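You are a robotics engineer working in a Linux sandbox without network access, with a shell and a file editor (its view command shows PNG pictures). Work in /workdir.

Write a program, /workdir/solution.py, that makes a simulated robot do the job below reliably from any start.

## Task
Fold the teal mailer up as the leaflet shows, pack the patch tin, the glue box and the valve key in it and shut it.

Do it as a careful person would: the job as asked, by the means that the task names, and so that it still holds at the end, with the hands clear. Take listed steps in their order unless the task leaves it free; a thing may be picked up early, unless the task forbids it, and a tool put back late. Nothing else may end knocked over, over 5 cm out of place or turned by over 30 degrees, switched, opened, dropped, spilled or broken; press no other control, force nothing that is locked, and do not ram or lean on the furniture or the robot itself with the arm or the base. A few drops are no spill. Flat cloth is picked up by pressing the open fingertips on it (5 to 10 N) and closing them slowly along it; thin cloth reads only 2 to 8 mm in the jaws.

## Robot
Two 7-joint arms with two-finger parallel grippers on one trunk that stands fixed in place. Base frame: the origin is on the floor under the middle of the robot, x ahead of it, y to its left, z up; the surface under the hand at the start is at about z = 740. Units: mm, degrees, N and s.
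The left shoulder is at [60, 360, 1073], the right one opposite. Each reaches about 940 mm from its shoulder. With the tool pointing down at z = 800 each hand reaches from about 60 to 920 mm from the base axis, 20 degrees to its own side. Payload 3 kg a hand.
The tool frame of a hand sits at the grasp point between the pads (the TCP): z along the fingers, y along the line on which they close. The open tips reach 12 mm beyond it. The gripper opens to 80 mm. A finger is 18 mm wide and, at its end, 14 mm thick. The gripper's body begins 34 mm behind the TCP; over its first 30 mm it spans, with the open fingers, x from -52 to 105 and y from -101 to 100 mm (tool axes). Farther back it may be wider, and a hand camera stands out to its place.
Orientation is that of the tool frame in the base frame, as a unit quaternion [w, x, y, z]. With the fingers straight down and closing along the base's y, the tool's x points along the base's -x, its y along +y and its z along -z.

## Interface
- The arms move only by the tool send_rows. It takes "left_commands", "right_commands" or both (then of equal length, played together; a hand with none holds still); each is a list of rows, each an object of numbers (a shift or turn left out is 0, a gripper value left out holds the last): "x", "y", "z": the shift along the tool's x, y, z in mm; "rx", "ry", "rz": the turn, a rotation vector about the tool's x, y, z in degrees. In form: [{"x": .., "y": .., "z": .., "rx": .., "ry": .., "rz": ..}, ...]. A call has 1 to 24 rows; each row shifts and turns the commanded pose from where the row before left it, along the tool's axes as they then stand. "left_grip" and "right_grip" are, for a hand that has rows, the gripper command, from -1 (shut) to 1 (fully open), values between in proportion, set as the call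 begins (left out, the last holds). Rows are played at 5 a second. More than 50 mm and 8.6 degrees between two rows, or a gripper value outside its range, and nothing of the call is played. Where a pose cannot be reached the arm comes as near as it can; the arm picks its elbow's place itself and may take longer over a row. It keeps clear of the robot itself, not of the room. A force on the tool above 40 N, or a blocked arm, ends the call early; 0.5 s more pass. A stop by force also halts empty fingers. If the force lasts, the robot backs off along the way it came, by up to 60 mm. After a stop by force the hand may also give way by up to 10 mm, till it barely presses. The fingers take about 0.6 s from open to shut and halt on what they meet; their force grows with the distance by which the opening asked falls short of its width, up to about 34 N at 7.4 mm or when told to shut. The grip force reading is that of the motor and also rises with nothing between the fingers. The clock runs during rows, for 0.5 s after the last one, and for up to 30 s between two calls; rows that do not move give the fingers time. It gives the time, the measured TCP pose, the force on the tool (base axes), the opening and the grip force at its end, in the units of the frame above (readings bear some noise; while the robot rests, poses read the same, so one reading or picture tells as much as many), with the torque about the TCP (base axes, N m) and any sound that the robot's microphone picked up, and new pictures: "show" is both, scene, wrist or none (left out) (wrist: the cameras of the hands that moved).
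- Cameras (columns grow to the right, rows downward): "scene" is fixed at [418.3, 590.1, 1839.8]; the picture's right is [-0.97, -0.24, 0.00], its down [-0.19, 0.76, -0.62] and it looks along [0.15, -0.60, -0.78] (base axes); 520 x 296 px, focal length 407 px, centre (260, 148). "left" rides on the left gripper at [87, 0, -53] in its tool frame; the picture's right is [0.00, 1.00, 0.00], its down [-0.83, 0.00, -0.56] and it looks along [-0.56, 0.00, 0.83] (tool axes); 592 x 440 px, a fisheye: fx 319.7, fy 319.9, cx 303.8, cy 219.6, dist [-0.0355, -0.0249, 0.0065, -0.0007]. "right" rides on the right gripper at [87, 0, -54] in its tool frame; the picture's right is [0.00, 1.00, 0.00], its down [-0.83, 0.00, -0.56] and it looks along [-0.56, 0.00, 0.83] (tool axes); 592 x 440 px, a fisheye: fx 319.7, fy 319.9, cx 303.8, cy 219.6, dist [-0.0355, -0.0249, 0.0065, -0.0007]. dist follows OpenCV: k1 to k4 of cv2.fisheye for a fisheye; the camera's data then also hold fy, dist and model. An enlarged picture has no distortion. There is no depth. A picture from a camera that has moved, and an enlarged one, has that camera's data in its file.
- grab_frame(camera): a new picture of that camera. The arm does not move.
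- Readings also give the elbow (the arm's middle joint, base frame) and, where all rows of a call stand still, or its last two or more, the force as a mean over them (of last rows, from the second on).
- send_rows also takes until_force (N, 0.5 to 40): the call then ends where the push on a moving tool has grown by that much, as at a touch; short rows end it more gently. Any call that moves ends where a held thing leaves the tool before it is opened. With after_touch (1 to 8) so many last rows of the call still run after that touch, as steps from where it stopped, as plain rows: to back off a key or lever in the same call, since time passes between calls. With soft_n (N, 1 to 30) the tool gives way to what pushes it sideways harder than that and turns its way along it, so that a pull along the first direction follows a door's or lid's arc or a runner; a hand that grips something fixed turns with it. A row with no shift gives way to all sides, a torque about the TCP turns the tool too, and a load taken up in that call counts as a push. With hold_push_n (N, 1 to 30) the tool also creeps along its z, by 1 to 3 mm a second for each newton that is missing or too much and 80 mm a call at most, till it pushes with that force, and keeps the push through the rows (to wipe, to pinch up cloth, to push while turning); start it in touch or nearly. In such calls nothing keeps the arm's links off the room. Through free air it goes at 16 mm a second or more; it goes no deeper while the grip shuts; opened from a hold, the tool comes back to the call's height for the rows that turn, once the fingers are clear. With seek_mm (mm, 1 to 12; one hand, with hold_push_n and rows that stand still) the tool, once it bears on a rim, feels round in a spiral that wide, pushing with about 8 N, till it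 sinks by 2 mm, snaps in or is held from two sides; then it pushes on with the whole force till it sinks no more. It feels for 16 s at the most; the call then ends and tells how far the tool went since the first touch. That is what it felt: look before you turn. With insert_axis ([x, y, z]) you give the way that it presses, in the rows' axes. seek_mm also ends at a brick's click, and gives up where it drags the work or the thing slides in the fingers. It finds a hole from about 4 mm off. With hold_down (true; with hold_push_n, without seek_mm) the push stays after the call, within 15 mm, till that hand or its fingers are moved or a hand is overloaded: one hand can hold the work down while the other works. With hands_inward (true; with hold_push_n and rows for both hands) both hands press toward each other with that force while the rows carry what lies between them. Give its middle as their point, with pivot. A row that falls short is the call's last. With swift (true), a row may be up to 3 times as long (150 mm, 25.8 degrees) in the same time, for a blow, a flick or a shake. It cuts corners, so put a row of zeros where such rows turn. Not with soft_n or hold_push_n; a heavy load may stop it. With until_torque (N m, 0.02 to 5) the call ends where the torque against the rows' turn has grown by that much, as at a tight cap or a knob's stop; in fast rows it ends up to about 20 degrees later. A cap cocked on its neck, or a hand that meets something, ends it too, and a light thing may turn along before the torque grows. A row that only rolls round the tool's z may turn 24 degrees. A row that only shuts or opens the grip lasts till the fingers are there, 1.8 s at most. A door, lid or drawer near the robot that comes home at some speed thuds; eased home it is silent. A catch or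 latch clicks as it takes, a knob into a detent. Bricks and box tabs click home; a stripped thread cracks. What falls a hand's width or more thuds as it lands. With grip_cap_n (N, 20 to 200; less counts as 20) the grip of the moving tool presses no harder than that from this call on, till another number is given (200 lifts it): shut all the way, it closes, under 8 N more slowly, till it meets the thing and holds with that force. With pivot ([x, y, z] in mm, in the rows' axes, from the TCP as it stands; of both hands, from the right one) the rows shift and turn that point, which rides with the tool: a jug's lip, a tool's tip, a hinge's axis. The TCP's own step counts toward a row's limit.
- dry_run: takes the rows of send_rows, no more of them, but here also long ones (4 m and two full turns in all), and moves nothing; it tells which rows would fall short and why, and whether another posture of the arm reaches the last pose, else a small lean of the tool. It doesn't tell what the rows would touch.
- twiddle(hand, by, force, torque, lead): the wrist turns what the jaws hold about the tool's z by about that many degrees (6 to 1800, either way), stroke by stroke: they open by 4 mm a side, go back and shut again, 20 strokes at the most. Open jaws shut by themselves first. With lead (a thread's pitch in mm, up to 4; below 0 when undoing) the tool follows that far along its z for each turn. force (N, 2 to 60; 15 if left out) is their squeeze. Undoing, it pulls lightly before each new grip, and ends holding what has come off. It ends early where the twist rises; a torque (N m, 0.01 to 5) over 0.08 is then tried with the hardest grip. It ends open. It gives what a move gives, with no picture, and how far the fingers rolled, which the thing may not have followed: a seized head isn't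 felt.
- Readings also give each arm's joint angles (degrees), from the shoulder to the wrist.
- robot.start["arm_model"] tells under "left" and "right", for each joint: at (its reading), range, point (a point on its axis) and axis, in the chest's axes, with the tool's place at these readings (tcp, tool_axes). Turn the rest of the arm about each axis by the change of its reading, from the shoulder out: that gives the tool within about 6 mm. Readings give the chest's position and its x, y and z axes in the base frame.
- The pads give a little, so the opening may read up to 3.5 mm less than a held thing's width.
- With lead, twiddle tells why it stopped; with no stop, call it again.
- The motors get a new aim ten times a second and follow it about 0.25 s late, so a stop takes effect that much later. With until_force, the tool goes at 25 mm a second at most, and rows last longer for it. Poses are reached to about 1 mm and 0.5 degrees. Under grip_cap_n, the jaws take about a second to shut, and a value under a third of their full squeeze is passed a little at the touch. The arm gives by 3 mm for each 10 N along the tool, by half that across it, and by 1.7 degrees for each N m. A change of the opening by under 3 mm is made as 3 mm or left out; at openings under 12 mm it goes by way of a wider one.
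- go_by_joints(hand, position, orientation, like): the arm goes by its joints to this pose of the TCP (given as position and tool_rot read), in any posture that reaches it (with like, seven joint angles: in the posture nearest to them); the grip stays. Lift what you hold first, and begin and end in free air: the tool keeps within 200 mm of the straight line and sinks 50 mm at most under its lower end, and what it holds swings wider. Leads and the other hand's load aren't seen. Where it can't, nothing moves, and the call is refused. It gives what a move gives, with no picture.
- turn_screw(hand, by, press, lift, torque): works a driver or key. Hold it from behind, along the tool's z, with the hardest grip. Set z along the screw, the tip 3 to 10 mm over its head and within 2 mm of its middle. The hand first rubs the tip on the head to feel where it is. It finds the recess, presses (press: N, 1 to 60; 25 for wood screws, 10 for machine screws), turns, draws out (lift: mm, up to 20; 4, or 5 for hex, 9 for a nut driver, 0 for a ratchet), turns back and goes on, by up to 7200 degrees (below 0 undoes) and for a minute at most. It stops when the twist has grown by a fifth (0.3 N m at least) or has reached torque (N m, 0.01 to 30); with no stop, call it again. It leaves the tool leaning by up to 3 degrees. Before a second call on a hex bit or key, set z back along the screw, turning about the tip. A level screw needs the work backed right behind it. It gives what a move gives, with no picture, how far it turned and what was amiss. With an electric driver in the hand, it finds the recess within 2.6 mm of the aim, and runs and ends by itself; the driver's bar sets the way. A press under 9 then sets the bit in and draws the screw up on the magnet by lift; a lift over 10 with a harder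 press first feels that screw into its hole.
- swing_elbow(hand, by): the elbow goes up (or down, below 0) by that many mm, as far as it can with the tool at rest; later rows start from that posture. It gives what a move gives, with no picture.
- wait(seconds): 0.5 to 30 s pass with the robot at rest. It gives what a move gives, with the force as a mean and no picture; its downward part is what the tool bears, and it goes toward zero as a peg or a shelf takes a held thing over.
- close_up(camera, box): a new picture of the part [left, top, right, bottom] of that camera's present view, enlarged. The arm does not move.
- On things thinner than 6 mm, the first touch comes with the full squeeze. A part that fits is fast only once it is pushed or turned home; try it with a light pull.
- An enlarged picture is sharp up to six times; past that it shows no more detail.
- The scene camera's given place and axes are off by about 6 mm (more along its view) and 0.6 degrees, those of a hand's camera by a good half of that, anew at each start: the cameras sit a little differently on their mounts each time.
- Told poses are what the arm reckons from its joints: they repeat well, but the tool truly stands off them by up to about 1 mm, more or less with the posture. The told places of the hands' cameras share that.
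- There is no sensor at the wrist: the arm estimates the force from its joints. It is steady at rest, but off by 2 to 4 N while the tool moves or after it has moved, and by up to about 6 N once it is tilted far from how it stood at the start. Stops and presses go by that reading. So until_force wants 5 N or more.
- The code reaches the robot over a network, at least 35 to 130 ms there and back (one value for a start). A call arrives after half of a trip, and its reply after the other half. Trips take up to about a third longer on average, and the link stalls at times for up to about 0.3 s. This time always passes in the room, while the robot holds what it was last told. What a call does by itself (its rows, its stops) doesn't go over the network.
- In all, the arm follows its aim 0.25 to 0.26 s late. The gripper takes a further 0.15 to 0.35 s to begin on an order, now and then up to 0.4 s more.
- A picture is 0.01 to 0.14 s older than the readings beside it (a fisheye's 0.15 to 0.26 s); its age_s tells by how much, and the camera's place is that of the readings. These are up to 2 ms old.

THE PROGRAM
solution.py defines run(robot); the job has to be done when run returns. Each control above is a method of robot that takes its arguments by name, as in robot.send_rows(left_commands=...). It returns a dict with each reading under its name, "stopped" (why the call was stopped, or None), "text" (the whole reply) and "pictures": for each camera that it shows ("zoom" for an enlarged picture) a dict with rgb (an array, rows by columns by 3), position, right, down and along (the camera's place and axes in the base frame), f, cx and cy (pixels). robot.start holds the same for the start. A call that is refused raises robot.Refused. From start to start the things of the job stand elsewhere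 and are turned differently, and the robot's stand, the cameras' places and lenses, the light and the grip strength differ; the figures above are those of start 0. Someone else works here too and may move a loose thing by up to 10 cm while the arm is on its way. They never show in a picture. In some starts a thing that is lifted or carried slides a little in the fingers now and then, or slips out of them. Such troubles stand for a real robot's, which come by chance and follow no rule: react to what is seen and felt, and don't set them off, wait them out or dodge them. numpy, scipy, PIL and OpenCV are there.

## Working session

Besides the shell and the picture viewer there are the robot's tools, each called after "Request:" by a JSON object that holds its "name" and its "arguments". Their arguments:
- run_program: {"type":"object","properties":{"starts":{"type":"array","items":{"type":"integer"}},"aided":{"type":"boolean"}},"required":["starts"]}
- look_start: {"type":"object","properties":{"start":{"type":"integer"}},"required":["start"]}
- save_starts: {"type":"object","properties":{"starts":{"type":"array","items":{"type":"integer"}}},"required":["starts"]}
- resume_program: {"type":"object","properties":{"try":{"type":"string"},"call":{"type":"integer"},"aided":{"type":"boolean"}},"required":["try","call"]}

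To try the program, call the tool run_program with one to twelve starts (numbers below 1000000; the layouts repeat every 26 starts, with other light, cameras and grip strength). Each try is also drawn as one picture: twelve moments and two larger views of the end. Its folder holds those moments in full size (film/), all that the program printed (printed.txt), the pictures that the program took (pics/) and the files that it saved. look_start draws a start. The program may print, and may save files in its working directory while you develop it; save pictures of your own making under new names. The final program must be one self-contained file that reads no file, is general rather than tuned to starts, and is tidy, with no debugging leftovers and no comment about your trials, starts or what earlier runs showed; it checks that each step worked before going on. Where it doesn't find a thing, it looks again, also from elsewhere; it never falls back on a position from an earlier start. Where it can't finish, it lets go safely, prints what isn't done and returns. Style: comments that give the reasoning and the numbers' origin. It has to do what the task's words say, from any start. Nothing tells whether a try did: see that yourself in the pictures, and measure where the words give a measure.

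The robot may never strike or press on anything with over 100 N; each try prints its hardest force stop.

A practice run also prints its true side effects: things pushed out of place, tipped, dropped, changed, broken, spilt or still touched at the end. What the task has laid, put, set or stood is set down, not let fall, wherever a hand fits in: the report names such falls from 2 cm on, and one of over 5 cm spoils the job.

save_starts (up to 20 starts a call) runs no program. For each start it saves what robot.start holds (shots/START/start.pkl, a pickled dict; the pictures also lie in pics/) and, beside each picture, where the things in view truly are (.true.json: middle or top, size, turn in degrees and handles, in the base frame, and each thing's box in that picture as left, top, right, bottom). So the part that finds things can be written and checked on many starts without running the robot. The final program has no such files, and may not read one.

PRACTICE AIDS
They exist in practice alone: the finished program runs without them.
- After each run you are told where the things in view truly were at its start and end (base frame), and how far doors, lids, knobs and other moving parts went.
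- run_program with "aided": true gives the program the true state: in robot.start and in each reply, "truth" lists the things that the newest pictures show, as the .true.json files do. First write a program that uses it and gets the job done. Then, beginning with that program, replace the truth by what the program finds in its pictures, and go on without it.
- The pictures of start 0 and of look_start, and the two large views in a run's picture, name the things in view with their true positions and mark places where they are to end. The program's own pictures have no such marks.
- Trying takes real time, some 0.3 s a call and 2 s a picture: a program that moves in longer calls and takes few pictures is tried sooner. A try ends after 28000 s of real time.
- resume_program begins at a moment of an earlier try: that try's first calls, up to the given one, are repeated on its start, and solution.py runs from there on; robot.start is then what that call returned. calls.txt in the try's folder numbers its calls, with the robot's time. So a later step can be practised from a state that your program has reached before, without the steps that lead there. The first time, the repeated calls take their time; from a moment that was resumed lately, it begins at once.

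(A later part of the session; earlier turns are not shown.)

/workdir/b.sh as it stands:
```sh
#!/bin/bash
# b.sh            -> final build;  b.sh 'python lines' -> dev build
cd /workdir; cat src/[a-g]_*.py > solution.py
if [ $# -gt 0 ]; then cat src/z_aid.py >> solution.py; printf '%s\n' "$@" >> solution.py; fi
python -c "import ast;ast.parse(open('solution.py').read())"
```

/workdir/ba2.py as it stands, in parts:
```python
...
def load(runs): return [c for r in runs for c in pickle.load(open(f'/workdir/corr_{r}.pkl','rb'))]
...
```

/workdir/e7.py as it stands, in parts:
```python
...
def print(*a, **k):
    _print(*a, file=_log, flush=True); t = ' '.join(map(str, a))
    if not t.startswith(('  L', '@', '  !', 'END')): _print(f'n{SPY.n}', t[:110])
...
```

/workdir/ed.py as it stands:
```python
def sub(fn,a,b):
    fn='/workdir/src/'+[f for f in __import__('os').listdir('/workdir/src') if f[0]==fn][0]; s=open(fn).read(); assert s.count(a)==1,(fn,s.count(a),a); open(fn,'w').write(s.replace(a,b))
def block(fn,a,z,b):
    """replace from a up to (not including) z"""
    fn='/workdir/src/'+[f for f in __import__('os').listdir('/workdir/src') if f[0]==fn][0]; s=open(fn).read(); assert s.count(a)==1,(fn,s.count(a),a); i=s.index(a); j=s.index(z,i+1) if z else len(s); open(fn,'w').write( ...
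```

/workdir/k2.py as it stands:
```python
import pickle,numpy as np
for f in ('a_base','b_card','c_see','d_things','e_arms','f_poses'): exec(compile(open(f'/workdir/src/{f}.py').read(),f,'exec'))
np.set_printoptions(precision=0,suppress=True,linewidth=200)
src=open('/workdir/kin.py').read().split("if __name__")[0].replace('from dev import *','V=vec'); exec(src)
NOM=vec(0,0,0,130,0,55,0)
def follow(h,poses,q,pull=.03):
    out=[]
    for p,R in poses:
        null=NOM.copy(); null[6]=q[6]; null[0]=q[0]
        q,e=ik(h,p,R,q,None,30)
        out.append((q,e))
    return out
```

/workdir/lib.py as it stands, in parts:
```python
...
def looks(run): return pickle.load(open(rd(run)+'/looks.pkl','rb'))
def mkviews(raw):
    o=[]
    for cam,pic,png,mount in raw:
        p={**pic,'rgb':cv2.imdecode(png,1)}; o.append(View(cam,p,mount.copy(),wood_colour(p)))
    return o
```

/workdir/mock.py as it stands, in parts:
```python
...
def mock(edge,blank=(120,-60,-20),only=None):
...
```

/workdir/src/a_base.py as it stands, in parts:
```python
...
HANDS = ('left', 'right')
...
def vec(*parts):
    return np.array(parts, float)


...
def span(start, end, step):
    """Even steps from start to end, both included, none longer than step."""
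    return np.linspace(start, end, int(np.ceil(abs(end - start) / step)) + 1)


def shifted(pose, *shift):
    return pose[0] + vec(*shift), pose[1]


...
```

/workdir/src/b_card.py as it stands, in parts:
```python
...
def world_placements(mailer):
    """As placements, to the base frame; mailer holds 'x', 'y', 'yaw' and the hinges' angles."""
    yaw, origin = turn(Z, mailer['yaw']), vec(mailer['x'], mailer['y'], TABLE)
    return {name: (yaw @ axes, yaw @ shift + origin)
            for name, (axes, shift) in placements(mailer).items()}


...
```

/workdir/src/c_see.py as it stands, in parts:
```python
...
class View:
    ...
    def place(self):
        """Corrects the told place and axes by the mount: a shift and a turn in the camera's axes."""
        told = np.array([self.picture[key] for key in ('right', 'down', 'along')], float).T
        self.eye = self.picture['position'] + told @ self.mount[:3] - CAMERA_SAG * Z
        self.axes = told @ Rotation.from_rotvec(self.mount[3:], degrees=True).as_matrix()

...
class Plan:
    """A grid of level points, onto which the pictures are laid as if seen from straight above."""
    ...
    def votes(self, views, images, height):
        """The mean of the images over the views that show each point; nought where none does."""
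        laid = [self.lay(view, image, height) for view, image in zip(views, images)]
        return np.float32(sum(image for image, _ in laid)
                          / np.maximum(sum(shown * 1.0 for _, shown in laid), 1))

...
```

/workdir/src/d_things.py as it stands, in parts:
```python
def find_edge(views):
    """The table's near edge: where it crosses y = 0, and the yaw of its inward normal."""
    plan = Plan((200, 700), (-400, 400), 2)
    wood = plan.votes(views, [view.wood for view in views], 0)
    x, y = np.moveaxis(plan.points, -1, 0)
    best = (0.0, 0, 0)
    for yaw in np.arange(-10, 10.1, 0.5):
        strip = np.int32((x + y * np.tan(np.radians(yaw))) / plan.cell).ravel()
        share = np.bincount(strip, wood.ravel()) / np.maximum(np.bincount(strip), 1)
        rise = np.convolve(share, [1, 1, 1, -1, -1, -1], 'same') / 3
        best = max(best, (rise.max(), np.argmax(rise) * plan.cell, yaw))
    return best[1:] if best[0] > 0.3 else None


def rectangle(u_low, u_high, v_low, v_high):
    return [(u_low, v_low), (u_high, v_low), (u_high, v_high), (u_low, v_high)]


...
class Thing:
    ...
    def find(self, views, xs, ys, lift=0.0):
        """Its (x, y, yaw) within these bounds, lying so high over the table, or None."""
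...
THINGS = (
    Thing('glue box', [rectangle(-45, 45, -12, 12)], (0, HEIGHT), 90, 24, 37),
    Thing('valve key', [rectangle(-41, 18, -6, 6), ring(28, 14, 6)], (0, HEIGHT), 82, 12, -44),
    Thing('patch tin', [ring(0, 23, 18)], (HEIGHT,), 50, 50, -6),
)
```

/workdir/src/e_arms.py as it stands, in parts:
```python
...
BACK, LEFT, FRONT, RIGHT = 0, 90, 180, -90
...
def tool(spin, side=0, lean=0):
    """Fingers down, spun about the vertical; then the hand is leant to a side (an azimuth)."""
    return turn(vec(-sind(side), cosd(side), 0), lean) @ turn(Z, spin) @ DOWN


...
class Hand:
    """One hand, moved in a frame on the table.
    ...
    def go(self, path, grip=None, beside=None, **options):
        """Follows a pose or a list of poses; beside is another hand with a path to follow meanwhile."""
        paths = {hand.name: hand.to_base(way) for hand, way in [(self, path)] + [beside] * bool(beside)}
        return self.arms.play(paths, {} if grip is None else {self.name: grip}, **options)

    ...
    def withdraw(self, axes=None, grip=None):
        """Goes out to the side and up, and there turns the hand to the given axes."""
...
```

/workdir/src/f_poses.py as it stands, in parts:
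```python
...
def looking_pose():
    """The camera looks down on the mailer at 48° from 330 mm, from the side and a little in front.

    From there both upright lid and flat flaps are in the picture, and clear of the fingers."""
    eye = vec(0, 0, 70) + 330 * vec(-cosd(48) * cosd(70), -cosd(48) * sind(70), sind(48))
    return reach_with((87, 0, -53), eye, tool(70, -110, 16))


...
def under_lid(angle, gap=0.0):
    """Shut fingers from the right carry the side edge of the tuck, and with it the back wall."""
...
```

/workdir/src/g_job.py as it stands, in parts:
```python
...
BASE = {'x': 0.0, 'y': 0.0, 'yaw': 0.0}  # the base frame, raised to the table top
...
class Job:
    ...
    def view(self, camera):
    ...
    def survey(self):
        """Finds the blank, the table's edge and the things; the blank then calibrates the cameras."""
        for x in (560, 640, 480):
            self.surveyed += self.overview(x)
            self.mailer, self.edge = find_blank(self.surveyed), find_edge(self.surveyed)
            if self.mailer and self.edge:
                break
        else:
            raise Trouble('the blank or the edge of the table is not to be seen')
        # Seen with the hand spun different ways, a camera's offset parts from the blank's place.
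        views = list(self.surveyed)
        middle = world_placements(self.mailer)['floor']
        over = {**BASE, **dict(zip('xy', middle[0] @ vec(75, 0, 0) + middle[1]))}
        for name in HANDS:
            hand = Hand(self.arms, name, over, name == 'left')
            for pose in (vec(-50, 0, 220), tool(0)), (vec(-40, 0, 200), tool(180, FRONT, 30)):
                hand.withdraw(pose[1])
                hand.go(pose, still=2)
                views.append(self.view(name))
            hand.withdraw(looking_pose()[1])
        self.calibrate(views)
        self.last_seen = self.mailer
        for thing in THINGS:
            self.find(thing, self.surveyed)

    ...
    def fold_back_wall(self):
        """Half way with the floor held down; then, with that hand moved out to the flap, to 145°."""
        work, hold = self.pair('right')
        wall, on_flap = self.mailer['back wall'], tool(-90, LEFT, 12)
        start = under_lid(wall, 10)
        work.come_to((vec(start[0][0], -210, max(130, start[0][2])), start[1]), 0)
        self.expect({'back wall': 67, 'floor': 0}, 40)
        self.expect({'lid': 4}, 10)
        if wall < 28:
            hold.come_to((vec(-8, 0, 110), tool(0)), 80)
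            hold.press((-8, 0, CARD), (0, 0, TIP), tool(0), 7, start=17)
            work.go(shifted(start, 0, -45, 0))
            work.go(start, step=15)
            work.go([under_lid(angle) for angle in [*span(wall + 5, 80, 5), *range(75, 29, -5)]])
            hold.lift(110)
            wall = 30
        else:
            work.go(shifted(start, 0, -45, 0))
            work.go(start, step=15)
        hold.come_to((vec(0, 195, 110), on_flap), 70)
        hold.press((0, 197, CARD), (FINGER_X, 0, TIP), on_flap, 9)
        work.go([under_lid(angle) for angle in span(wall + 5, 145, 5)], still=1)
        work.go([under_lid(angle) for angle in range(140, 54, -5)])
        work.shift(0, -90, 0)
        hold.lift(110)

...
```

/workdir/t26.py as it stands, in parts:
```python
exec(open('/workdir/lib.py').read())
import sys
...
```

```bash
cd /workdir && python - <<'E'
from ed import *
block('d','def find_edge(views):','def rectangle(','''def find_edge(views):
    """The table's near edge: where it crosses y = 0, and the yaw of its inward normal."""
    plan = Plan((200, 700), (-400, 400), 2)
    top = plan.votes(views, [view.wood | view.teal for view in views], 0)
    x, y = np.moveaxis(plan.points, -1, 0)
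    best = (0.0, 0, 0)
    for yaw in np.arange(-10, 10.1, 0.5):
        strip = np.int32((x + y * np.tan(np.radians(yaw))) / plan.cell).ravel()
        share = np.bincount(strip, top.ravel()) / top.shape[1]
        rise = np.convolve(share, [1, 1, 1, -1, -1, -1], 'same') / 3
        best = max(best, (rise.max(), np.argmax(rise) * plan.cell, yaw))
    return best[1:] if best[0] > 0.3 else None


''')
sub('g','''        for name in HANDS:
            hand = Hand(self.arms, name, over, name == 'left')
            for pose in''','''        hands = [Hand(self.arms, name, over, name == 'left') for name in HANDS]
        hands[1].withdraw()
        for hand in hands:
            for pose in''')
sub('g','''                views.append(self.view(name))
            hand.withdraw(looking_pose()[1])''','''                views.append(self.view(hand.name))
            hand.withdraw(looking_pose()[1])''')
sub('g','''        start = under_lid(wall, 10)
''','''        start = under_lid(wall, 10)
        start = shifted(start, 0, 0, max(0, 17.5 - start[0][2]))  # the fingertips pass 2.5 mm over the table
''')
sub('g','''            work.go(shifted(start, 0, -45, 0))
            work.go(start, step=15)
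            work.go([under_lid(angle) for angle in [*span(wall + 5, 80, 5)''','''            work.go(shifted(start, 0, -45, 12))
            work.go([shifted(start, 0, -35, 0), start], step=12)
            work.go([under_lid(angle) for angle in [*span(wall + 5, 80, 5)''')
E
cat ed.py; grep -n "def find_edge" -A16 src/d_things.py; cat > t28.py <<'E'
exec(open('/workdir/lib.py').read())
for r in '64.1 64.15 64.4 65.15 65.4 65.7 67.0 67.2 67.5 67.6 67.8'.split():
    try: L=looks(r)
    except Exception as e: print(r,e); continue
    cal=[l for l in L if l['kind']=='cal'][0]; V=mkviews(cal['views'])[:4]
    e=find_edge(V)
    for v in V: v.mount[:]=0; v.place()
    print(r,cal['edge'],e,find_edge(V), [ (lambda o,T:o and T and vec(o[0]-T['centre'][0],o[1]-T['centre'][1]).round(0))(t.find(mkviews(cal['views'])[:4],(e[0]-20,e[0]+420),(-650,550)),cal['T'].get(t.name)) for t in THINGS])
E
python t28.py
cat > t29.py <<'E'
exec(open('/workdir/mock.py').read().split("if __name__")[0])
import json,glob
Job.do=lambda j:j.survey()
for s in (3,0,4,9,19,22,1,16):
    f=glob.glob(f'shots/{s}/**/*scene.true.json',recursive=True)[0]
    T=json.load(open(f)); T=T if isinstance(T,list) else T.get('things',T); m=[t for t in T if t['name']=='teal mailer'][0]
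    print(s); mock(400,(m['centre'][0]-400,m['centre'][1],m['yaw']+90))
E
python t29.py
```

```text
def sub(fn,a,b):
    fn='/workdir/src/'+[f for f in __import__('os').listdir('/workdir/src') if f[0]==fn][0]; s=open(fn).read(); assert s.count(a)==1,(fn,s.count(a),a); open(fn,'w').write(s.replace(a,b))
def block(fn,a,z,b):
    """replace from a up to (not including) z"""
    fn='/workdir/src/'+[f for f in __import__('os').listdir('/workdir/src') if f[0]==fn][0]; s=open(fn).read(); assert s.count(a)==1,(fn,s.count(a),a); i=s.index(a); j=s.index(z,i+1) if z else len(s); open(fn,'w').write(s[:i]+b+s[j:])
1:def find_edge(views):
2-    """The table's near edge: where it crosses y = 0, and the yaw of its inward normal."""
3-    plan = Plan((200, 700), (-400, 400), 2)
4-    top = plan.votes(views, [view.wood | view.teal for view in views], 0)
5-    x, y = np.moveaxis(plan.points, -1, 0)
6-    best = (0.0, 0, 0)
7-    for yaw in np.arange(-10, 10.1, 0.5):
8-        strip = np.int32((x + y * np.tan(np.radians(yaw))) / plan.cell).ravel()
9-        share = np.bincount(strip, top.ravel()) / top.shape[1]
10-        rise = np.convolve(share, [1, 1, 1, -1, -1, -1], 'same') / 3
11-        best = max(best, (rise.max(), np.argmax(rise) * plan.cell, yaw))
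12-    return best[1:] if best[0] > 0.3 else None
13-
14-
15-def rectangle(u_low, u_high, v_low, v_high):
16-    return [(u_low, v_low), (u_high, v_low), (u_high, v_high), (u_low, v_high)]
17-
64.1 (np.int64(348), np.float64(1.0)) (np.int64(352), np.float64(0.0)) (np.int64(350), np.float64(1.0)) [array([2., 1.]), array([2., 1.]), array([ 2., -2.])]
64.15 (np.int64(448), np.float64(0.0)) (np.int64(452), np.float64(0.0)) (np.int64(450), np.float64(0.0)) [array([1., 1.]), array([-1.,  1.]), array([-2., -2.])]
64.4 (np.int64(500), np.float64(0.0)) (np.int64(502), np.float64(0.0)) (np.int64(502), np.float64(0.0)) [array([1., 2.]), array([0., 2.]), array([0., 2.])]
65.15 (np.int64(450), np.float64(0.0)) (np.int64(450), np.float64(0.0)) (np.int64(450), np.float64(0.0)) [array([0., 1.]), array([-0.,  0.]), array([ 0., -2.])]
65.4 (np.int64(502), np.float64(0.0)) (np.int64(500), np.float64(0.0)) (np.int64(502), np.float64(0.0)) [array([1., 0.]), array([0., 1.]), array([0., 2.])]
65.7 (np.int64(404), np.float64(0.0)) (np.int64(402), np.float64(0.0)) (np.int64(404), np.float64(0.0)) [array([ 1., -1.]), array([1., 0.]), array([ 0., -1.])]
67.0 (np.int64(710), np.float64(-2.5)) (np.int64(402), np.float64(0.0)) (np.int64(402), np.float64(0.5)) [array([1., 1.]), array([1., 1.]), array([0., 0.])]
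67.2 (np.int64(402), np.float64(0.5)) (np.int64(400), np.float64(0.0)) (np.int64(402), np.float64(0.5)) [array([0., 0.]), array([-1., -1.]), array([-1.,  0.])]
67.5 (np.int64(446), np.float64(0.0)) (np.int64(450), np.float64(0.0)) (np.int64(446), np.float64(0.0)) [array([1., 0.]), array([-1., -3.]), array([-0.,  0.])]
67.6 (np.int64(704), np.float64(-1.5)) (np.int64(452), np.float64(0.0)) (np.int64(454), np.float64(0.5)) [array([ 2., -1.]), array([ 1., -0.]), array([1., 0.])]
67.8 (np.int64(448), np.float64(0.5)) (np.int64(450), np.float64(0.0)) (np.int64(448), np.float64(0.5)) [array([0., 1.]), array([-0.,  2.]), array([-2.,  2.])]
3
  survey:87 withdraw  right SHORT 140 [   4.   -1.  -15.  146.   44.    8. -207.] right limit j7 2
  survey:88   right SHORT 34 [  20.    3.  -10.  145.  -60.    5. -111.] right limit j7 2 right j6~0
  survey:90 withdraw  right SHORT 147 [ -17.    4.    1.  130.   -0.   46. -196.] right limit j7 2 right j6~0
0
  survey:87 withdraw  right SHORT 108 [ -15.    1.    6.  144.   40.    7. -207.] right limit j7 2
  survey:88   right SHORT 67 [  -3.    6.   16.  140.  -61.    9. -109.] right limit j7 2 right j6~0
  survey:90 withdraw  right j6~0
4
  survey:90 withdraw  left j6~0
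9
  survey:88   right j6~0
  survey:90 withdraw  right j6~0
19
  survey:87 withdraw  right j6~0
  survey:88   right j6~0
  survey:90 withdraw  right j6~0
22
  survey:87 withdraw  left j6~0
  survey:88   left j6~0
  survey:90 withdraw  left j6~0
1
  survey:87 withdraw  left j6~0
  survey:90 withdraw  left j6~0
  survey:87 withdraw  right j6~0
  survey:88   right j6~0
  survey:90 withdraw  right j6~0
16
  survey:90 withdraw  right j6~0
```

```bash
cd /workdir && python - <<'E'
from ed import *
sub('g','''        middle = world_placements(self.mailer)['floor']
        over = {**BASE, **dict(zip('xy', middle[0] @ vec(75, 0, 0) + middle[1]))}
''','''        axes, origin = world_placements(self.mailer)['floor']
        x, y, _ = axes @ vec(75, 0, 0) + origin  # the blank's middle
        over = {'x': max(x, 560), 'y': np.clip(y, -120, 120), 'yaw': 0.0}  # where both hands reach
''')
sub('g','(vec(-40, 0, 200), tool(180, FRONT, 30))','(vec(-35, 20, 200), tool(150, 150, 28))')
sub('g','''        self.last_seen = self.mailer
        for thing''','''        self.last_seen, self.edge = self.mailer, find_edge(self.surveyed) or self.edge
        for thing''')
E
python t29.py
```

```text
3
0
4
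9
19
22
1
16
```

```bash
cd /workdir && ./b.sh 'USE_TRUTH=False'
```

```text
(no output)
```

Request:
{"name": "run_program", "arguments": {"starts": [0,3,6,9,10,11,12,13], "aided": true}}

```text
start 0: the program ran to its end; ended at 1030 s after 513 calls; force stops 2, the hardest at 40 N; side effects: none; picture: runs/068_start0/film.png
truly, at the start (base frame, mm): teal mailer middle [546.0, -165.0, 742.0], turned -112.0 degrees; patch tin middle [590.0, 109.0, 748.0], turned -172.0 degrees; teal mailer inside top [549.0, -167.0, 743.0], turned -112.0 degrees; glue box middle [459.0, -467.0, 748.0], turned 111.0 degrees; valve key middle [573.0, -454.0, 748.0], turned 155.0 degrees; teal mailer right inner wall middle [478.0, -334.0, 742.0], turned to -0.0 degrees (shut 90.0, open 0.0); teal mailer right wall top middle [490.0, -304.0, 742.0], turned to -0.0 degrees (shut 90.0, open 0.0); teal mailer left inner wall middle [613.0, 3.0, 742.0], turned to -0.0 degrees (shut 90.0, open 0.0); teal mailer left wall top middle [602.0, -26.0, 742.0], turned to -0.0 degrees (shut 90.0, open 0.0); teal mailer right outer wall middle [502.0, -274.0, 742.0], turned to 0.0 degrees (shut 90.0, open 0.0); teal mailer left outer wall middle [590.0, -56.0, 742.0], turned to 0.0 degrees (shut 90.0, open 0.0); teal mailer left front ear middle [512.0, -36.0, 742.0], turned to 0.0 degrees (shut 90.0, open 0.0); teal mailer right back ear middle [579.0, -295.0, 741.0], turned to -0.0 degrees (shut 90.0, open 0.0); teal mailer left back ear middle [659.0, -95.0, 741.0], turned to 0.0 degrees (shut 90.0, open 0.0); teal mailer right lid wing middle [657.0, -316.0, 741.0], turned to 0.0 degrees (shut 90.0, open 0.0); teal mailer right front ear middle [432.0, -235.0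, 742.0], turned to 0.0 degrees (shut 90.0, open 0.0)
truly, at the end (base frame, mm): teal mailer right wall top middle [571.0, -83.0, 800.0], turned to 85.2 degrees (shut 90.0, open 0.0); teal mailer left wall top middle [558.0, 87.0, 800.0], turned to 82.4 degrees (shut 90.0, open 0.0); teal mailer right outer wall middle [571.0, -87.0, 771.0], turned to 89.5 degrees (shut 90.0, open 0.0); teal mailer left outer wall middle [558.0, 90.0, 771.0], turned to 89.6 degrees (shut 90.0, open 0.0); teal mailer right inner wall middle [570.0, -80.0, 772.0], turned to 94.1 degrees (shut 90.0, open 0.0); teal mailer left inner wall middle [558.0, 83.0, 772.0], turned to 96.8 degrees (shut 90.0, open 0.0); teal mailer left lid wing middle [560.0, 74.0, 777.0], turned to 101.7 degrees (shut 90.0, open 0.0); teal mailer lid middle [565.0, 2.0, 797.0], turned to 91.3 degrees (shut 90.0, open 0.0); teal mailer front wall middle [513.0, -2.0, 770.0], turned to 89.1 degrees (shut 90.0, open 0.0); teal mailer tuck flap middle [516.0, -2.0, 769.0], turned to 88.2 degrees (shut 90.0, open 0.0); teal mailer back wall middle [615.0, 5.0, 771.0], turned to 91.3 degrees (shut 90.0, open 0.0)
truly, parts that move: teal mailer right inner wall turns from 90 (shut) to 0 (open) degrees: -0 at the start, -0 to 109 on the way, 94.1 at the end; teal mailer right wall top turns from 90 (shut) to 0 (open) degrees: -0 at the start, -0 to 99.3 on the way, 85.2 at the end; teal mailer left inner wall turns from 90 (shut) to 0 (open) degrees: -0 at the start, -0 to 110.2 on the way, 96.8 at the end; teal mailer left wall top turns from 90 (shut) to 0 (open) degrees: -0 at the start, -0.1 to 96.7 on the way, 82.4 at the end; teal mailer right outer wall turns from 90 (shut) to 0 (open) degrees: 0 at the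 start, 0 to 90.4 on the way, 89.5 at the end; teal mailer left outer wall turns from 90 (shut) to 0 (open) degrees: 0 at the start, 0 to 90.4 on the way, 89.6 at the end; teal mailer left front ear turns from 90 (shut) to 0 (open) degrees: 0 at the start, -36.3 to 172 on the way, 89.4 at the end; teal mailer right back ear turns from 90 (shut) to 0 (open) degrees: -0 at the start, -1.3 to 90 on the way, 89.4 at the end
n513 The mailer is folded, packed and shut.

start 3: the program ran to its end; ended at 1156 s after 580 calls; force stops 6, the hardest at 40 N; side effects: none; picture: runs/068_start3/film.png
truly, at the start (base frame, mm): teal mailer middle [523.0, -224.0, 742.0], turned -81.0 degrees; patch tin middle [540.0, 140.0, 748.0], turned 179.0 degrees; teal mailer inside top [527.0, -223.0, 743.0], turned -81.0 degrees; glue box middle [500.0, -507.0, 748.0], turned 54.0 degrees; valve key middle [701.0, -490.0, 748.0], turned 128.0 degrees; teal mailer left inner wall middle [494.0, -45.0, 742.0], turned to -0.0 degrees (shut 90.0, open 0.0); teal mailer left wall top middle [499.0, -76.0, 742.0], turned to -0.0 degrees (shut 90.0, open 0.0); teal mailer left outer wall middle [504.0, -108.0, 742.0], turned to 0.0 degrees (shut 90.0, open 0.0); teal mailer right front ear middle [462.0, -343.0, 741.0], turned to 0.0 degrees (shut 90.0, open 0.0); teal mailer right inner wall middle [552.0, -403.0, 742.0], turned to -0.0 degrees (shut 90.0, open 0.0); teal mailer left front ear middle [428.0, -131.0, 742.0], turned to 0.0 degrees (shut 90.0, open 0.0); teal mailer left back ear middle [584.0, -105.0, 742.0], turned to -0.0 degrees (shut 90.0, open 0.0); teal mailer right wall top middle [547.0, -372.0, 742.0], turned to -0.0 degrees (shut 90.0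, open 0.0); teal mailer right outer wall middle [542.0, -340.0, 742.0], turned to 0.0 degrees (shut 90.0, open 0.0); teal mailer left lid wing middle [665.0, -101.0, 741.0], turned to 0.0 degrees (shut 90.0, open 0.0); teal mailer front wall middle [444.0, -237.0, 742.0], turned to -0.0 degrees (shut 90.0, open 0.0)
truly, at the end (base frame, mm): teal mailer right wall top middle [565.0, -82.0, 800.0], turned to 79.0 degrees (shut 90.0, open 0.0); teal mailer left wall top middle [560.0, 88.0, 800.0], turned to 79.2 degrees (shut 90.0, open 0.0); teal mailer right outer wall middle [565.0, -85.0, 771.0], turned to 89.6 degrees (shut 90.0, open 0.0); teal mailer left outer wall middle [560.0, 92.0, 771.0], turned to 89.6 degrees (shut 90.0, open 0.0); teal mailer right inner wall middle [565.0, -78.0, 773.0], turned to 100.2 degrees (shut 90.0, open 0.0); teal mailer left inner wall middle [560.0, 84.0, 773.0], turned to 99.9 degrees (shut 90.0, open 0.0); teal mailer left lid wing middle [561.0, 76.0, 777.0], turned to 101.8 degrees (shut 90.0, open 0.0); teal mailer lid middle [563.0, 3.0, 797.0], turned to 91.3 degrees (shut 90.0, open 0.0); teal mailer front wall middle [511.0, 2.0, 770.0], turned to 89.1 degrees (shut 90.0, open 0.0); teal mailer tuck flap middle [514.0, 2.0, 769.0], turned to 88.2 degrees (shut 90.0, open 0.0); teal mailer back wall middle [613.0, 5.0, 771.0], turned to 91.3 degrees (shut 90.0, open 0.0); leaflet middle [931.0, -287.0, 873.0], turned -109.0 degrees
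truly, parts that move: teal mailer left inner wall turns from 90 (shut) to 0 (open) degrees: -0 at the start, -0 to 101 on the way, 99.9 at the end; teal mailer left wall top turns from 90 (shut) to 0 (open) degrees: -0 at the start, -0.1 to 97.3 on the way, 79.2 at the end; teal mailer left outer wall turns from 90 (shut) to 0 (open) degrees: 0 at the start, -0.1 to 90.4 on the way, 89.6 at the end; teal mailer right front ear turns from 90 (shut) to 0 (open) degrees: 0 at the start, -36.1 to 172 on the way, 89.5 at the end; teal mailer right inner wall turns from 90 (shut) to 0 (open) degrees: -0 at the start, -0 to 110.5 on the way, 100.2 at the end; teal mailer left front ear turns from 90 (shut) to 0 (open) degrees: 0 at the start, -36.1 to 172 on the way, 89.5 at the end; teal mailer left back ear turns from 90 (shut) to 0 (open) degrees: -0 at the start, -9.4 to 90 on the way, 89.5 at the end; teal mailer right wall top turns from 90 (shut) to 0 (open) degrees: -0 at the start, -0 to 99.4 on the way, 79 at the end
n580 The mailer is folded, packed and shut.

start 6: the program ran to its end; ended at 1147 s after 563 calls; force stops 1, the hardest at 46 N; side effects: none; picture: runs/068_start6/film.png
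truly, at the start (base frame, mm): teal mailer middle [551.0, -71.0, 742.0], turned -103.0 degrees; patch tin middle [510.0, 188.0, 748.0], turned -118.0 degrees; teal mailer inside top [555.0, -72.0, 743.0], turned -103.0 degrees; glue box middle [543.0, -387.0, 748.0], turned 134.0 degrees; valve key middle [622.0, -283.0, 748.0], turned -71.0 degrees; teal mailer left inner wall middle [590.0, 106.0, 742.0], turned to -0.0 degrees (shut 90.0, open 0.0); teal mailer left wall top middle [583.0, 75.0, 742.0], turned to -0.0 degrees (shut 90.0, open 0.0); teal mailer left outer wall middle [576.0, 44.0, 742.0], turned to 0.0 degrees (shut 90.0, open 0.0); teal mailer left front ear middle [497.0, 51.0, 742.0], turned to 0.0 degrees (shut 90.0, open 0.0); teal mailer left back ear middle [651.0, 17.0, 742.0], turned to -0.0 degrees (shut 90.0, open 0.0); teal mailer right inner wall middle [511.0, -248.0, 742.0], turned to -0.0 degrees (shut 90.0, open 0.0); teal mailer right wall top middle [518.0, -217.0, 742.0], turned to -0.0 degrees (shut 90.0, open 0.0); teal mailer right outer wall middle [525.0, -186.0, 742.0], turned to 0.0 degrees (shut 90.0, open 0.0); teal mailer front wall middle [472.0, -54.0, 741.0], turned to -0.0 degrees (shut 90.0, open 0.0); teal mailer left lid wing middle [728.0, -10.0, 741.0], turned to 0.0 degrees (shut 90.0, open 0.0); teal mailer right back ear middle [605.0, -193.0, 741.0], turned to -0.0 degrees (shut 90.0, open 0.0)
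truly, at the end (base frame, mm): teal mailer middle [576.0, -10.0, 741.0], turned -87.0 degrees; glue box middle [578.0, 30.0, 751.0], turned -178.0 degrees; teal mailer right wall top middle [580.0, -95.0, 800.0], turned to 83.1 degrees (shut 90.0, open 0.0); teal mailer right lid wing middle [578.0, -83.0, 814.0], turned to 101.8 degrees (shut 90.0, open 0.0); teal mailer left wall top middle [572.0, 75.0, 800.0], turned to 81.7 degrees (shut 90.0, open 0.0); teal mailer left lid wing middle [571.0, 63.0, 814.0], turned to 102.1 degrees (shut 90.0, open 0.0); teal mailer right outer wall middle [581.0, -98.0, 771.0], turned to 89.6 degrees (shut 90.0, open 0.0); teal mailer left outer wall middle [572.0, 79.0, 771.0], turned to 89.6 degrees (shut 90.0, open 0.0); teal mailer left inner wall middle [572.0, 71.0, 772.0], turned to 97.5 degrees (shut 90.0, open 0.0); teal mailer tuck flap middle [524.0, -12.0, 853.0], turned to 55.8 degrees (shut 90.0, open 0.0); teal mailer lid middle [587.0, -9.0, 830.0], turned to 50.6 degrees (shut 90.0, open 0.0); teal mailer front wall middle [525.0, -12.0, 770.0], turned to 90.8 degrees (shut 90.0, open 0.0); teal mailer back wall middle [627.0, -7.0, 771.0], turned to 91.1 degrees (shut 90.0, open 0.0)
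truly, parts that move: teal mailer left inner wall turns from 90 (shut) to 0 (open) degrees: -0 at the start, -0 to 110.4 on the way, 97.5 at the end; teal mailer left wall top turns from 90 (shut) to 0 (open) degrees: -0 at the start, -0.1 to 98.4 on the way, 81.7 at the end; teal mailer left outer wall turns from 90 (shut) to 0 (open) degrees: 0 at the start, 0 to 90.4 on the way, 89.6 at the end; teal mailer left front ear turns from 90 (shut) to 0 (open) degrees: 0 at the start, -28.9 to 172 on the way, 89.5 at the end; teal mailer left back ear turns from 90 (shut) to 0 (open) degrees: -0 at the start, -5.3 to 90 on the way, 89.5 at the end; teal mailer right inner wall turns from 90 (shut) to 0 (open) degrees: -0 at the start, -0 to 109.9 on the way, 96.2 at the end; teal mailer right wall top turns from 90 (shut) to 0 (open) degrees: -0 at the start, -0 to 99.4 on the way, 83.1 at the end; teal mailer right outer wall turns from 90 (shut) to 0 (open) degrees: 0 at the start, 0 to 90.4 on the way, 89.6 at the end
n522 shut the lid: stopped in row 8 (right hand): the force on the tool passed its limit at 46 N (the readings are 
n563 Not done: could not shut the lid

start 9: the program ran to its end; ended at 1023 s after 513 calls; force stops 0; side effects: none; picture: runs/068_start9/film.png
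truly, at the start (base frame, mm): teal mailer middle [602.0, -142.0, 742.0], turned -73.0 degrees; patch tin middle [692.0, 129.0, 748.0], turned 52.0 degrees; teal mailer inside top [606.0, -141.0, 743.0], turned -73.0 degrees; glue box middle [514.0, -473.0, 748.0], turned -140.0 degrees; valve key middle [480.0, -351.0, 748.0], turned 165.0 degrees; teal mailer left inner wall middle [547.0, 31.0, 742.0], turned to -0.0 degrees (shut 90.0, open 0.0); teal mailer left wall top middle [557.0, 1.0, 742.0], turned to -0.0 degrees (shut 90.0, open 0.0); teal mailer left front ear middle [494.0, -64.0, 742.0], turned to 0.0 degrees (shut 90.0, open 0.0); teal mailer left outer wall middle [567.0, -30.0, 742.0], turned to 0.0 degrees (shut 90.0, open 0.0); teal mailer right front ear middle [559.0, -268.0, 742.0], turned to 0.0 degrees (shut 90.0, open 0.0); teal mailer left back ear middle [645.0, -16.0, 741.0], turned to 0.0 degrees (shut 90.0, open 0.0); teal mailer right inner wall middle [656.0, -315.0, 742.0], turned to -0.0 degrees (shut 90.0, open 0.0); teal mailer right wall top middle [647.0, -285.0, 742.0], turned to -0.0 degrees (shut 90.0, open 0.0); teal mailer front wall middle [525.0, -166.0, 742.0], turned to -0.0 degrees (shut 90.0, open 0.0); teal mailer right outer wall middle [637.0, -254.0, 742.0], turned to 0.0 degrees (shut 90.0, open 0.0); teal mailer left lid wing middle [725.0, -1.0, 741.0], turned to 0.0 degrees (shut 90.0, open 0.0)
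truly, at the end (base frame, mm): teal mailer right wall top middle [568.0, -87.0, 800.0], turned to 84.4 degrees (shut 90.0, open 0.0); teal mailer left wall top middle [563.0, 83.0, 800.0], turned to 80.9 degrees (shut 90.0, open 0.0); teal mailer right outer wall middle [568.0, -91.0, 771.0], turned to 89.5 degrees (shut 90.0, open 0.0); teal mailer left outer wall middle [563.0, 86.0, 771.0], turned to 89.6 degrees (shut 90.0, open 0.0); teal mailer right inner wall middle [568.0, -84.0, 772.0], turned to 94.9 degrees (shut 90.0, open 0.0); teal mailer left inner wall middle [563.0, 79.0, 772.0], turned to 98.3 degrees (shut 90.0, open 0.0); teal mailer left lid wing middle [564.0, 70.0, 777.0], turned to 103.2 degrees (shut 90.0, open 0.0); teal mailer lid middle [566.0, -2.0, 797.0], turned to 91.3 degrees (shut 90.0, open 0.0); teal mailer front wall middle [513.0, -4.0, 770.0], turned to 89.1 degrees (shut 90.0, open 0.0); teal mailer tuck flap middle [516.0, -4.0, 769.0], turned to 88.2 degrees (shut 90.0, open 0.0); teal mailer back wall middle [616.0, -1.0, 771.0], turned to 91.3 degrees (shut 90.0, open 0.0); leaflet middle [933.0, -242.0, 873.0], turned -106.0 degrees
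truly, parts that move: teal mailer left inner wall turns from 90 (shut) to 0 (open) degrees: -0 at the start, -0 to 110.6 on the way, 98.3 at the end; teal mailer left wall top turns from 90 (shut) to 0 (open) degrees: -0 at the start, -0.1 to 97.1 on the way, 80.9 at the end; teal mailer left front ear turns from 90 (shut) to 0 (open) degrees: 0 at the start, -27.9 to 172 on the way, 89.4 at the end; teal mailer left outer wall turns from 90 (shut) to 0 (open) degrees: 0 at the start, 0 to 90.4 on the way, 89.6 at the end; teal mailer right front ear turns from 90 (shut) to 0 (open) degrees: 0 at the start, -27.9 to 172 on the way, 89.4 at the end; teal mailer left back ear turns from 90 (shut) to 0 (open) degrees: 0 at the start, -5.8 to 90 on the way, 89.5 at the end; teal mailer right inner wall turns from 90 (shut) to 0 (open) degrees: -0 at the start, -0 to 110.3 on the way, 94.9 at the end; teal mailer right wall top turns from 90 (shut) to 0 (open) degrees: -0 at the start, -0 to 99.4 on the way, 84.4 at the end
n513 The mailer is folded, packed and shut.

start 10: the program ran to its end; ended at 1077 s after 544 calls; force stops 0; side effects: none; picture: runs/068_start10/film.png
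truly, at the start (base frame, mm): teal mailer middle [589.0, -3.0, 742.0], turned -71.0 degrees; patch tin middle [596.0, 318.0, 748.0], turned -133.0 degrees; teal mailer inside top [593.0, -2.0, 743.0], turned -71.0 degrees; glue box middle [510.0, -316.0, 748.0], turned -150.0 degrees; valve key middle [701.0, -302.0, 748.0], turned 60.0 degrees; teal mailer left inner wall middle [529.0, 168.0, 742.0], turned to -0.0 degrees (shut 90.0, open 0.0); teal mailer left back ear middle [628.0, 125.0, 741.0], turned to 0.0 degrees (shut 90.0, open 0.0); teal mailer left lid wing middle [707.0, 143.0, 741.0], turned to 0.0 degrees (shut 90.0, open 0.0); teal mailer left wall top middle [539.0, 138.0, 742.0], turned to -0.0 degrees (shut 90.0, open 0.0); teal mailer right inner wall middle [650.0, -174.0, 742.0], turned to -0.0 degrees (shut 90.0, open 0.0); teal mailer left outer wall middle [550.0, 108.0, 742.0], turned to 0.0 degrees (shut 90.0, open 0.0); teal mailer right wall top middle [639.0, -144.0, 742.0], turned to -0.0 degrees (shut 90.0, open 0.0); teal mailer right front ear middle [551.0, -131.0, 742.0], turned to 0.0 degrees (shut 90.0, open 0.0); teal mailer right outer wall middle [628.0, -114.0, 742.0], turned to 0.0 degrees (shut 90.0, open 0.0); teal mailer lid middle [740.0, 50.0, 741.0], turned to 0.0 degrees (shut 90.0, open 0.0); teal mailer left front ear middle [479.0, 72.0, 742.0], turned to 0.0 degrees (shut 90.0, open 0.0)
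truly, at the end (base frame, mm): teal mailer right wall top middle [563.0, -85.0, 800.0], turned to 79.9 degrees (shut 90.0, open 0.0); teal mailer left wall top middle [558.0, 85.0, 800.0], turned to 78.8 degrees (shut 90.0, open 0.0); teal mailer right outer wall middle [563.0, -88.0, 771.0], turned to 89.6 degrees (shut 90.0, open 0.0); teal mailer left outer wall middle [558.0, 88.0, 771.0], turned to 89.6 degrees (shut 90.0, open 0.0); teal mailer right inner wall middle [563.0, -81.0, 773.0], turned to 99.2 degrees (shut 90.0, open 0.0); teal mailer left inner wall middle [558.0, 81.0, 773.0], turned to 100.4 degrees (shut 90.0, open 0.0); teal mailer left lid wing middle [559.0, 73.0, 776.0], turned to 101.0 degrees (shut 90.0, open 0.0); teal mailer lid middle [561.0, 0.0, 797.0], turned to 91.3 degrees (shut 90.0, open 0.0); teal mailer front wall middle [509.0, -2.0, 770.0], turned to 89.1 degrees (shut 90.0, open 0.0); teal mailer tuck flap middle [512.0, -2.0, 769.0], turned to 88.2 degrees (shut 90.0, open 0.0); teal mailer back wall middle [611.0, 2.0, 771.0], turned to 91.3 degrees (shut 90.0, open 0.0)
truly, parts that move: teal mailer left inner wall turns from 90 (shut) to 0 (open) degrees: -0 at the start, -0 to 110.1 on the way, 100.4 at the end; teal mailer left back ear turns from 90 (shut) to 0 (open) degrees: 0 at the start, -5.8 to 90 on the way, 89.5 at the end; teal mailer left lid wing turns from 90 (shut) to 0 (open) degrees: 0 at the start, 0 to 168.4 on the way, 101 at the end; teal mailer left wall top turns from 90 (shut) to 0 (open) degrees: -0 at the start, -0.1 to 94.8 on the way, 78.8 at the end; teal mailer right inner wall turns from 90 (shut) to 0 (open) degrees: -0 at the start, -0 to 109.4 on the way, 99.2 at the end; teal mailer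 left outer wall turns from 90 (shut) to 0 (open) degrees: 0 at the start, 0 to 90.4 on the way, 89.6 at the end; teal mailer right wall top turns from 90 (shut) to 0 (open) degrees: -0 at the start, -0 to 99.4 on the way, 79.9 at the end; teal mailer right front ear turns from 90 (shut) to 0 (open) degrees: 0 at the start, -36.4 to 172 on the way, 89.4 at the end
n544 The mailer is folded, packed and shut.

start 11: the program ran to its end; ended at 1026 s after 515 calls; force stops 4, the hardest at 40 N; side effects: none; picture: runs/068_start11/film.png
truly, at the start (base frame, mm): teal mailer middle [548.0, -33.0, 742.0], turned -71.0 degrees; patch tin middle [726.0, 246.0, 748.0], turned 133.0 degrees; teal mailer inside top [552.0, -32.0, 743.0], turned -71.0 degrees; glue box middle [640.0, -403.0, 748.0], turned 13.0 degrees; valve key middle [583.0, -288.0, 748.0], turned -177.0 degrees; teal mailer left back ear middle [588.0, 94.0, 741.0], turned to 0.0 degrees (shut 90.0, open 0.0); teal mailer left inner wall middle [489.0, 138.0, 742.0], turned to -0.0 degrees (shut 90.0, open 0.0); teal mailer left wall top middle [499.0, 108.0, 742.0], turned to -0.0 degrees (shut 90.0, open 0.0); teal mailer left lid wing middle [667.0, 112.0, 741.0], turned to 0.0 degrees (shut 90.0, open 0.0); teal mailer left outer wall middle [510.0, 78.0, 742.0], turned to 0.0 degrees (shut 90.0, open 0.0); teal mailer back wall middle [625.0, -7.0, 741.0], turned to -0.0 degrees (shut 90.0, open 0.0); teal mailer left front ear middle [439.0, 43.0, 742.0], turned to 0.0 degrees (shut 90.0, open 0.0); teal mailer lid middle [699.0, 19.0, 741.0], turned to 0.0 degrees (shut 90.0, open 0.0); teal mailer tuck flap middle [770.0, 43.0, 741.0], turned to 0.0 degrees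 (shut 90.0, open 0.0); teal mailer right inner wall middle [608.0, -205.0, 742.0], turned to -0.0 degrees (shut 90.0, open 0.0); teal mailer right wall top middle [597.0, -175.0, 742.0], turned to -0.0 degrees (shut 90.0, open 0.0)
truly, at the end (base frame, mm): teal mailer right wall top middle [561.0, -83.0, 800.0], turned to 79.9 degrees (shut 90.0, open 0.0); teal mailer left wall top middle [553.0, 87.0, 800.0], turned to 79.8 degrees (shut 90.0, open 0.0); teal mailer right outer wall middle [562.0, -87.0, 771.0], turned to 89.6 degrees (shut 90.0, open 0.0); teal mailer left outer wall middle [553.0, 90.0, 771.0], turned to 89.6 degrees (shut 90.0, open 0.0); teal mailer right inner wall middle [561.0, -80.0, 773.0], turned to 99.3 degrees (shut 90.0, open 0.0); teal mailer left inner wall middle [553.0, 83.0, 773.0], turned to 99.4 degrees (shut 90.0, open 0.0); teal mailer left lid wing middle [555.0, 76.0, 776.0], turned to 98.4 degrees (shut 90.0, open 0.0); teal mailer lid middle [557.0, 2.0, 797.0], turned to 91.3 degrees (shut 90.0, open 0.0); teal mailer front wall middle [505.0, -1.0, 770.0], turned to 89.1 degrees (shut 90.0, open 0.0); teal mailer tuck flap middle [508.0, -1.0, 769.0], turned to 88.2 degrees (shut 90.0, open 0.0); teal mailer back wall middle [608.0, 4.0, 771.0], turned to 91.3 degrees (shut 90.0, open 0.0)
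truly, parts that move: teal mailer left back ear turns from 90 (shut) to 0 (open) degrees: 0 at the start, -7 to 90 on the way, 89.5 at the end; teal mailer left inner wall turns from 90 (shut) to 0 (open) degrees: -0 at the start, -0 to 110.3 on the way, 99.4 at the end; teal mailer left wall top turns from 90 (shut) to 0 (open) degrees: -0 at the start, -0.1 to 96 on the way, 79.8 at the end; teal mailer left lid wing turns from 90 (shut) to 0 (open) degrees: 0 at the start, 0 to 164.3 on the way, 98.4 at the end; teal mailer left outer wall turns from 90 (shut) to 0 (open) degrees: 0 at the start, 0 to 90.4 on the way, 89.6 at the end; teal mailer back wall turns from 90 (shut) to 0 (open) degrees: -0 at the start, -0 to 91.3 on the way, 91.3 at the end; teal mailer left front ear turns from 90 (shut) to 0 (open) degrees: 0 at the start, -51.5 to 172 on the way, 89.5 at the end; teal mailer lid turns from 90 (shut) to 0 (open) degrees: 0 at the start, -1.8 to 91.4 on the way, 91.3 at the end
n515 The mailer is folded, packed and shut.

start 12: the program ran to its end; ended at 1173 s after 570 calls; force stops 2, the hardest at 40 N; side effects: none; picture: runs/068_start12/film.png
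truly, at the start (base frame, mm): teal mailer middle [558.0, -57.0, 742.0], turned -122.0 degrees; patch tin middle [572.0, 179.0, 748.0], turned -55.0 degrees; teal mailer inside top [562.0, -59.0, 743.0], turned -122.0 degrees; glue box middle [571.0, -320.0, 748.0], turned 99.0 degrees; valve key middle [717.0, -391.0, 748.0], turned -35.0 degrees; teal mailer left front ear middle [548.0, 76.0, 742.0], turned to 0.0 degrees (shut 90.0, open 0.0); teal mailer front wall middle [490.0, -15.0, 742.0], turned to -0.0 degrees (shut 90.0, open 0.0); teal mailer left outer wall middle [620.0, 43.0, 742.0], turned to 0.0 degrees (shut 90.0, open 0.0); teal mailer left wall top middle [637.0, 70.0, 742.0], turned to -0.0 degrees (shut 90.0, open 0.0); teal mailer right inner wall middle [463.0, -211.0, 742.0], turned to -0.0 degrees (shut 90.0, open 0.0); teal mailer left inner wall middle [654.0, 97.0, 742.0], turned to -0.0 degrees (shut 90.0, open 0.0); teal mailer right wall top middle [479.0, -185.0, 742.0], turned to -0.0 degrees (shut 90.0, open 0.0); teal mailer right front ear middle [434.0, -107.0, 742.0], turned to 0.0 degrees (shut 90.0, open 0.0); teal mailer right outer wall middle [496.0, -157.0, 742.0], turned to 0.0 degrees (shut 90.0, open 0.0); teal mailer left back ear middle [682.0, -8.0, 741.0], turned to 0.0 degrees (shut 90.0, open 0.0); teal mailer back wall middle [627.0, -100.0, 741.0], turned to -0.0 degrees (shut 90.0, open 0.0)
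truly, at the end (base frame, mm): teal mailer right wall top middle [567.0, -84.0, 800.0], turned to 79.8 degrees (shut 90.0, open 0.0); teal mailer left wall top middle [563.0, 86.0, 800.0], turned to 83.8 degrees (shut 90.0, open 0.0); teal mailer right outer wall middle [567.0, -87.0, 771.0], turned to 89.6 degrees (shut 90.0, open 0.0); teal mailer left outer wall middle [563.0, 90.0, 771.0], turned to 89.5 degrees (shut 90.0, open 0.0); teal mailer right inner wall middle [567.0, -80.0, 773.0], turned to 99.3 degrees (shut 90.0, open 0.0); teal mailer left inner wall middle [563.0, 82.0, 772.0], turned to 95.4 degrees (shut 90.0, open 0.0); teal mailer left lid wing middle [564.0, 75.0, 776.0], turned to 97.7 degrees (shut 90.0, open 0.0); teal mailer lid middle [565.0, 1.0, 797.0], turned to 91.3 degrees (shut 90.0, open 0.0); teal mailer front wall middle [513.0, 0.0, 770.0], turned to 89.1 degrees (shut 90.0, open 0.0); teal mailer tuck flap middle [516.0, 0.0, 769.0], turned to 88.2 degrees (shut 90.0, open 0.0); teal mailer back wall middle [616.0, 2.0, 771.0], turned to 91.3 degrees (shut 90.0, open 0.0)
truly, parts that move: teal mailer left front ear turns from 90 (shut) to 0 (open) degrees: 0 at the start, -52.1 to 172 on the way, 89.4 at the end; teal mailer front wall turns from 90 (shut) to 0 (open) degrees: -0 at the start, -0 to 153 on the way, 89.1 at the end; teal mailer left outer wall turns from 90 (shut) to 0 (open) degrees: 0 at the start, -0.1 to 90.4 on the way, 89.5 at the end; teal mailer left wall top turns from 90 (shut) to 0 (open) degrees: -0 at the start, -0.1 to 96.3 on the way, 83.8 at the end; teal mailer right inner wall turns from 90 (shut) to 0 (open) degrees: -0 at the start, -0 to 109.9 on the way, 99.3 at the end; teal mailer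 left inner wall turns from 90 (shut) to 0 (open) degrees: -0 at the start, -0 to 102.5 on the way, 95.4 at the end; teal mailer right wall top turns from 90 (shut) to 0 (open) degrees: -0 at the start, -0.1 to 99.4 on the way, 79.8 at the end; teal mailer right front ear turns from 90 (shut) to 0 (open) degrees: 0 at the start, -51 to 172 on the way, 89.4 at the end
n570 The mailer is folded, packed and shut.

start 13: the program ran to its end; ended at 1029 s after 530 calls; force stops 1, the hardest at 40 N; side effects: none; picture: runs/068_start13/film.png
truly, at the start (base frame, mm): teal mailer middle [596.0, -60.0, 742.0], turned -107.0 degrees; patch tin middle [556.0, 159.0, 748.0], turned -114.0 degrees; teal mailer inside top [600.0, -61.0, 743.0], turned -107.0 degrees; glue box middle [510.0, -338.0, 748.0], turned -79.0 degrees; valve key middle [608.0, -337.0, 748.0], turned -116.0 degrees; teal mailer left front ear middle [552.0, 66.0, 742.0], turned to 0.0 degrees (shut 90.0, open 0.0); teal mailer right inner wall middle [542.0, -233.0, 742.0], turned to -0.0 degrees (shut 90.0, open 0.0); teal mailer front wall middle [519.0, -36.0, 742.0], turned to -0.0 degrees (shut 90.0, open 0.0); teal mailer right wall top middle [552.0, -203.0, 742.0], turned to -0.0 degrees (shut 90.0, open 0.0); teal mailer left outer wall middle [631.0, 52.0, 742.0], turned to 0.0 degrees (shut 90.0, open 0.0); teal mailer left wall top middle [641.0, 83.0, 742.0], turned to -0.0 degrees (shut 90.0, open 0.0); teal mailer right front ear middle [489.0, -139.0, 742.0], turned to 0.0 degrees (shut 90.0, open 0.0); teal mailer right outer wall middle [561.0, -172.0, 742.0], turned to 0.0 degrees (shut 90.0, open 0.0); teal mailer left inner wall middle [650.0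, 113.0, 742.0], turned to -0.0 degrees (shut 90.0, open 0.0); teal mailer left back ear middle [703.0, 19.0, 741.0], turned to 0.0 degrees (shut 90.0, open 0.0); teal mailer right back ear middle [640.0, -186.0, 741.0], turned to -0.0 degrees (shut 90.0, open 0.0)
truly, at the end (base frame, mm): teal mailer right wall top middle [568.0, -91.0, 800.0], turned to 82.6 degrees (shut 90.0, open 0.0); teal mailer left wall top middle [562.0, 80.0, 800.0], turned to 81.5 degrees (shut 90.0, open 0.0); teal mailer right outer wall middle [568.0, -94.0, 771.0], turned to 89.6 degrees (shut 90.0, open 0.0); teal mailer left outer wall middle [562.0, 83.0, 771.0], turned to 89.6 degrees (shut 90.0, open 0.0); teal mailer right inner wall middle [568.0, -87.0, 772.0], turned to 96.6 degrees (shut 90.0, open 0.0); teal mailer left inner wall middle [562.0, 76.0, 772.0], turned to 97.7 degrees (shut 90.0, open 0.0); teal mailer left lid wing middle [563.0, 67.0, 777.0], turned to 103.1 degrees (shut 90.0, open 0.0); teal mailer lid middle [565.0, -6.0, 797.0], turned to 91.3 degrees (shut 90.0, open 0.0); teal mailer front wall middle [513.0, -7.0, 770.0], turned to 89.1 degrees (shut 90.0, open 0.0); teal mailer tuck flap middle [516.0, -7.0, 769.0], turned to 88.2 degrees (shut 90.0, open 0.0); teal mailer back wall middle [616.0, -4.0, 771.0], turned to 91.3 degrees (shut 90.0, open 0.0)
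truly, parts that move: teal mailer left front ear turns from 90 (shut) to 0 (open) degrees: 0 at the start, -27.9 to 172 on the way, 89.4 at the end; teal mailer right inner wall turns from 90 (shut) to 0 (open) degrees: -0 at the start, -0 to 110.3 on the way, 96.6 at the end; teal mailer front wall turns from 90 (shut) to 0 (open) degrees: -0 at the start, -0 to 146.8 on the way, 89.1 at the end; teal mailer right wall top turns from 90 (shut) to 0 (open) degrees: -0 at the start, -0 to 99.4 on the way, 82.6 at the end; teal mailer left outer wall turns from 90 (shut) to 0 (open) degrees: 0 at the start, 0 to 90.4 on the way, 89.6 at the end; teal mailer left wall top turns from 90 (shut) to 0 (open) degrees: -0 at the start, -0.1 to 96.7 on the way, 81.5 at the end; teal mailer right front ear turns from 90 (shut) to 0 (open) degrees: 0 at the start, -27.9 to 172 on the way, 89.4 at the end; teal mailer right outer wall turns from 90 (shut) to 0 (open) degrees: 0 at the start, 0 to 90.4 on the way, 89.6 at the end
n530 The mailer is folded, packed and shut.
```

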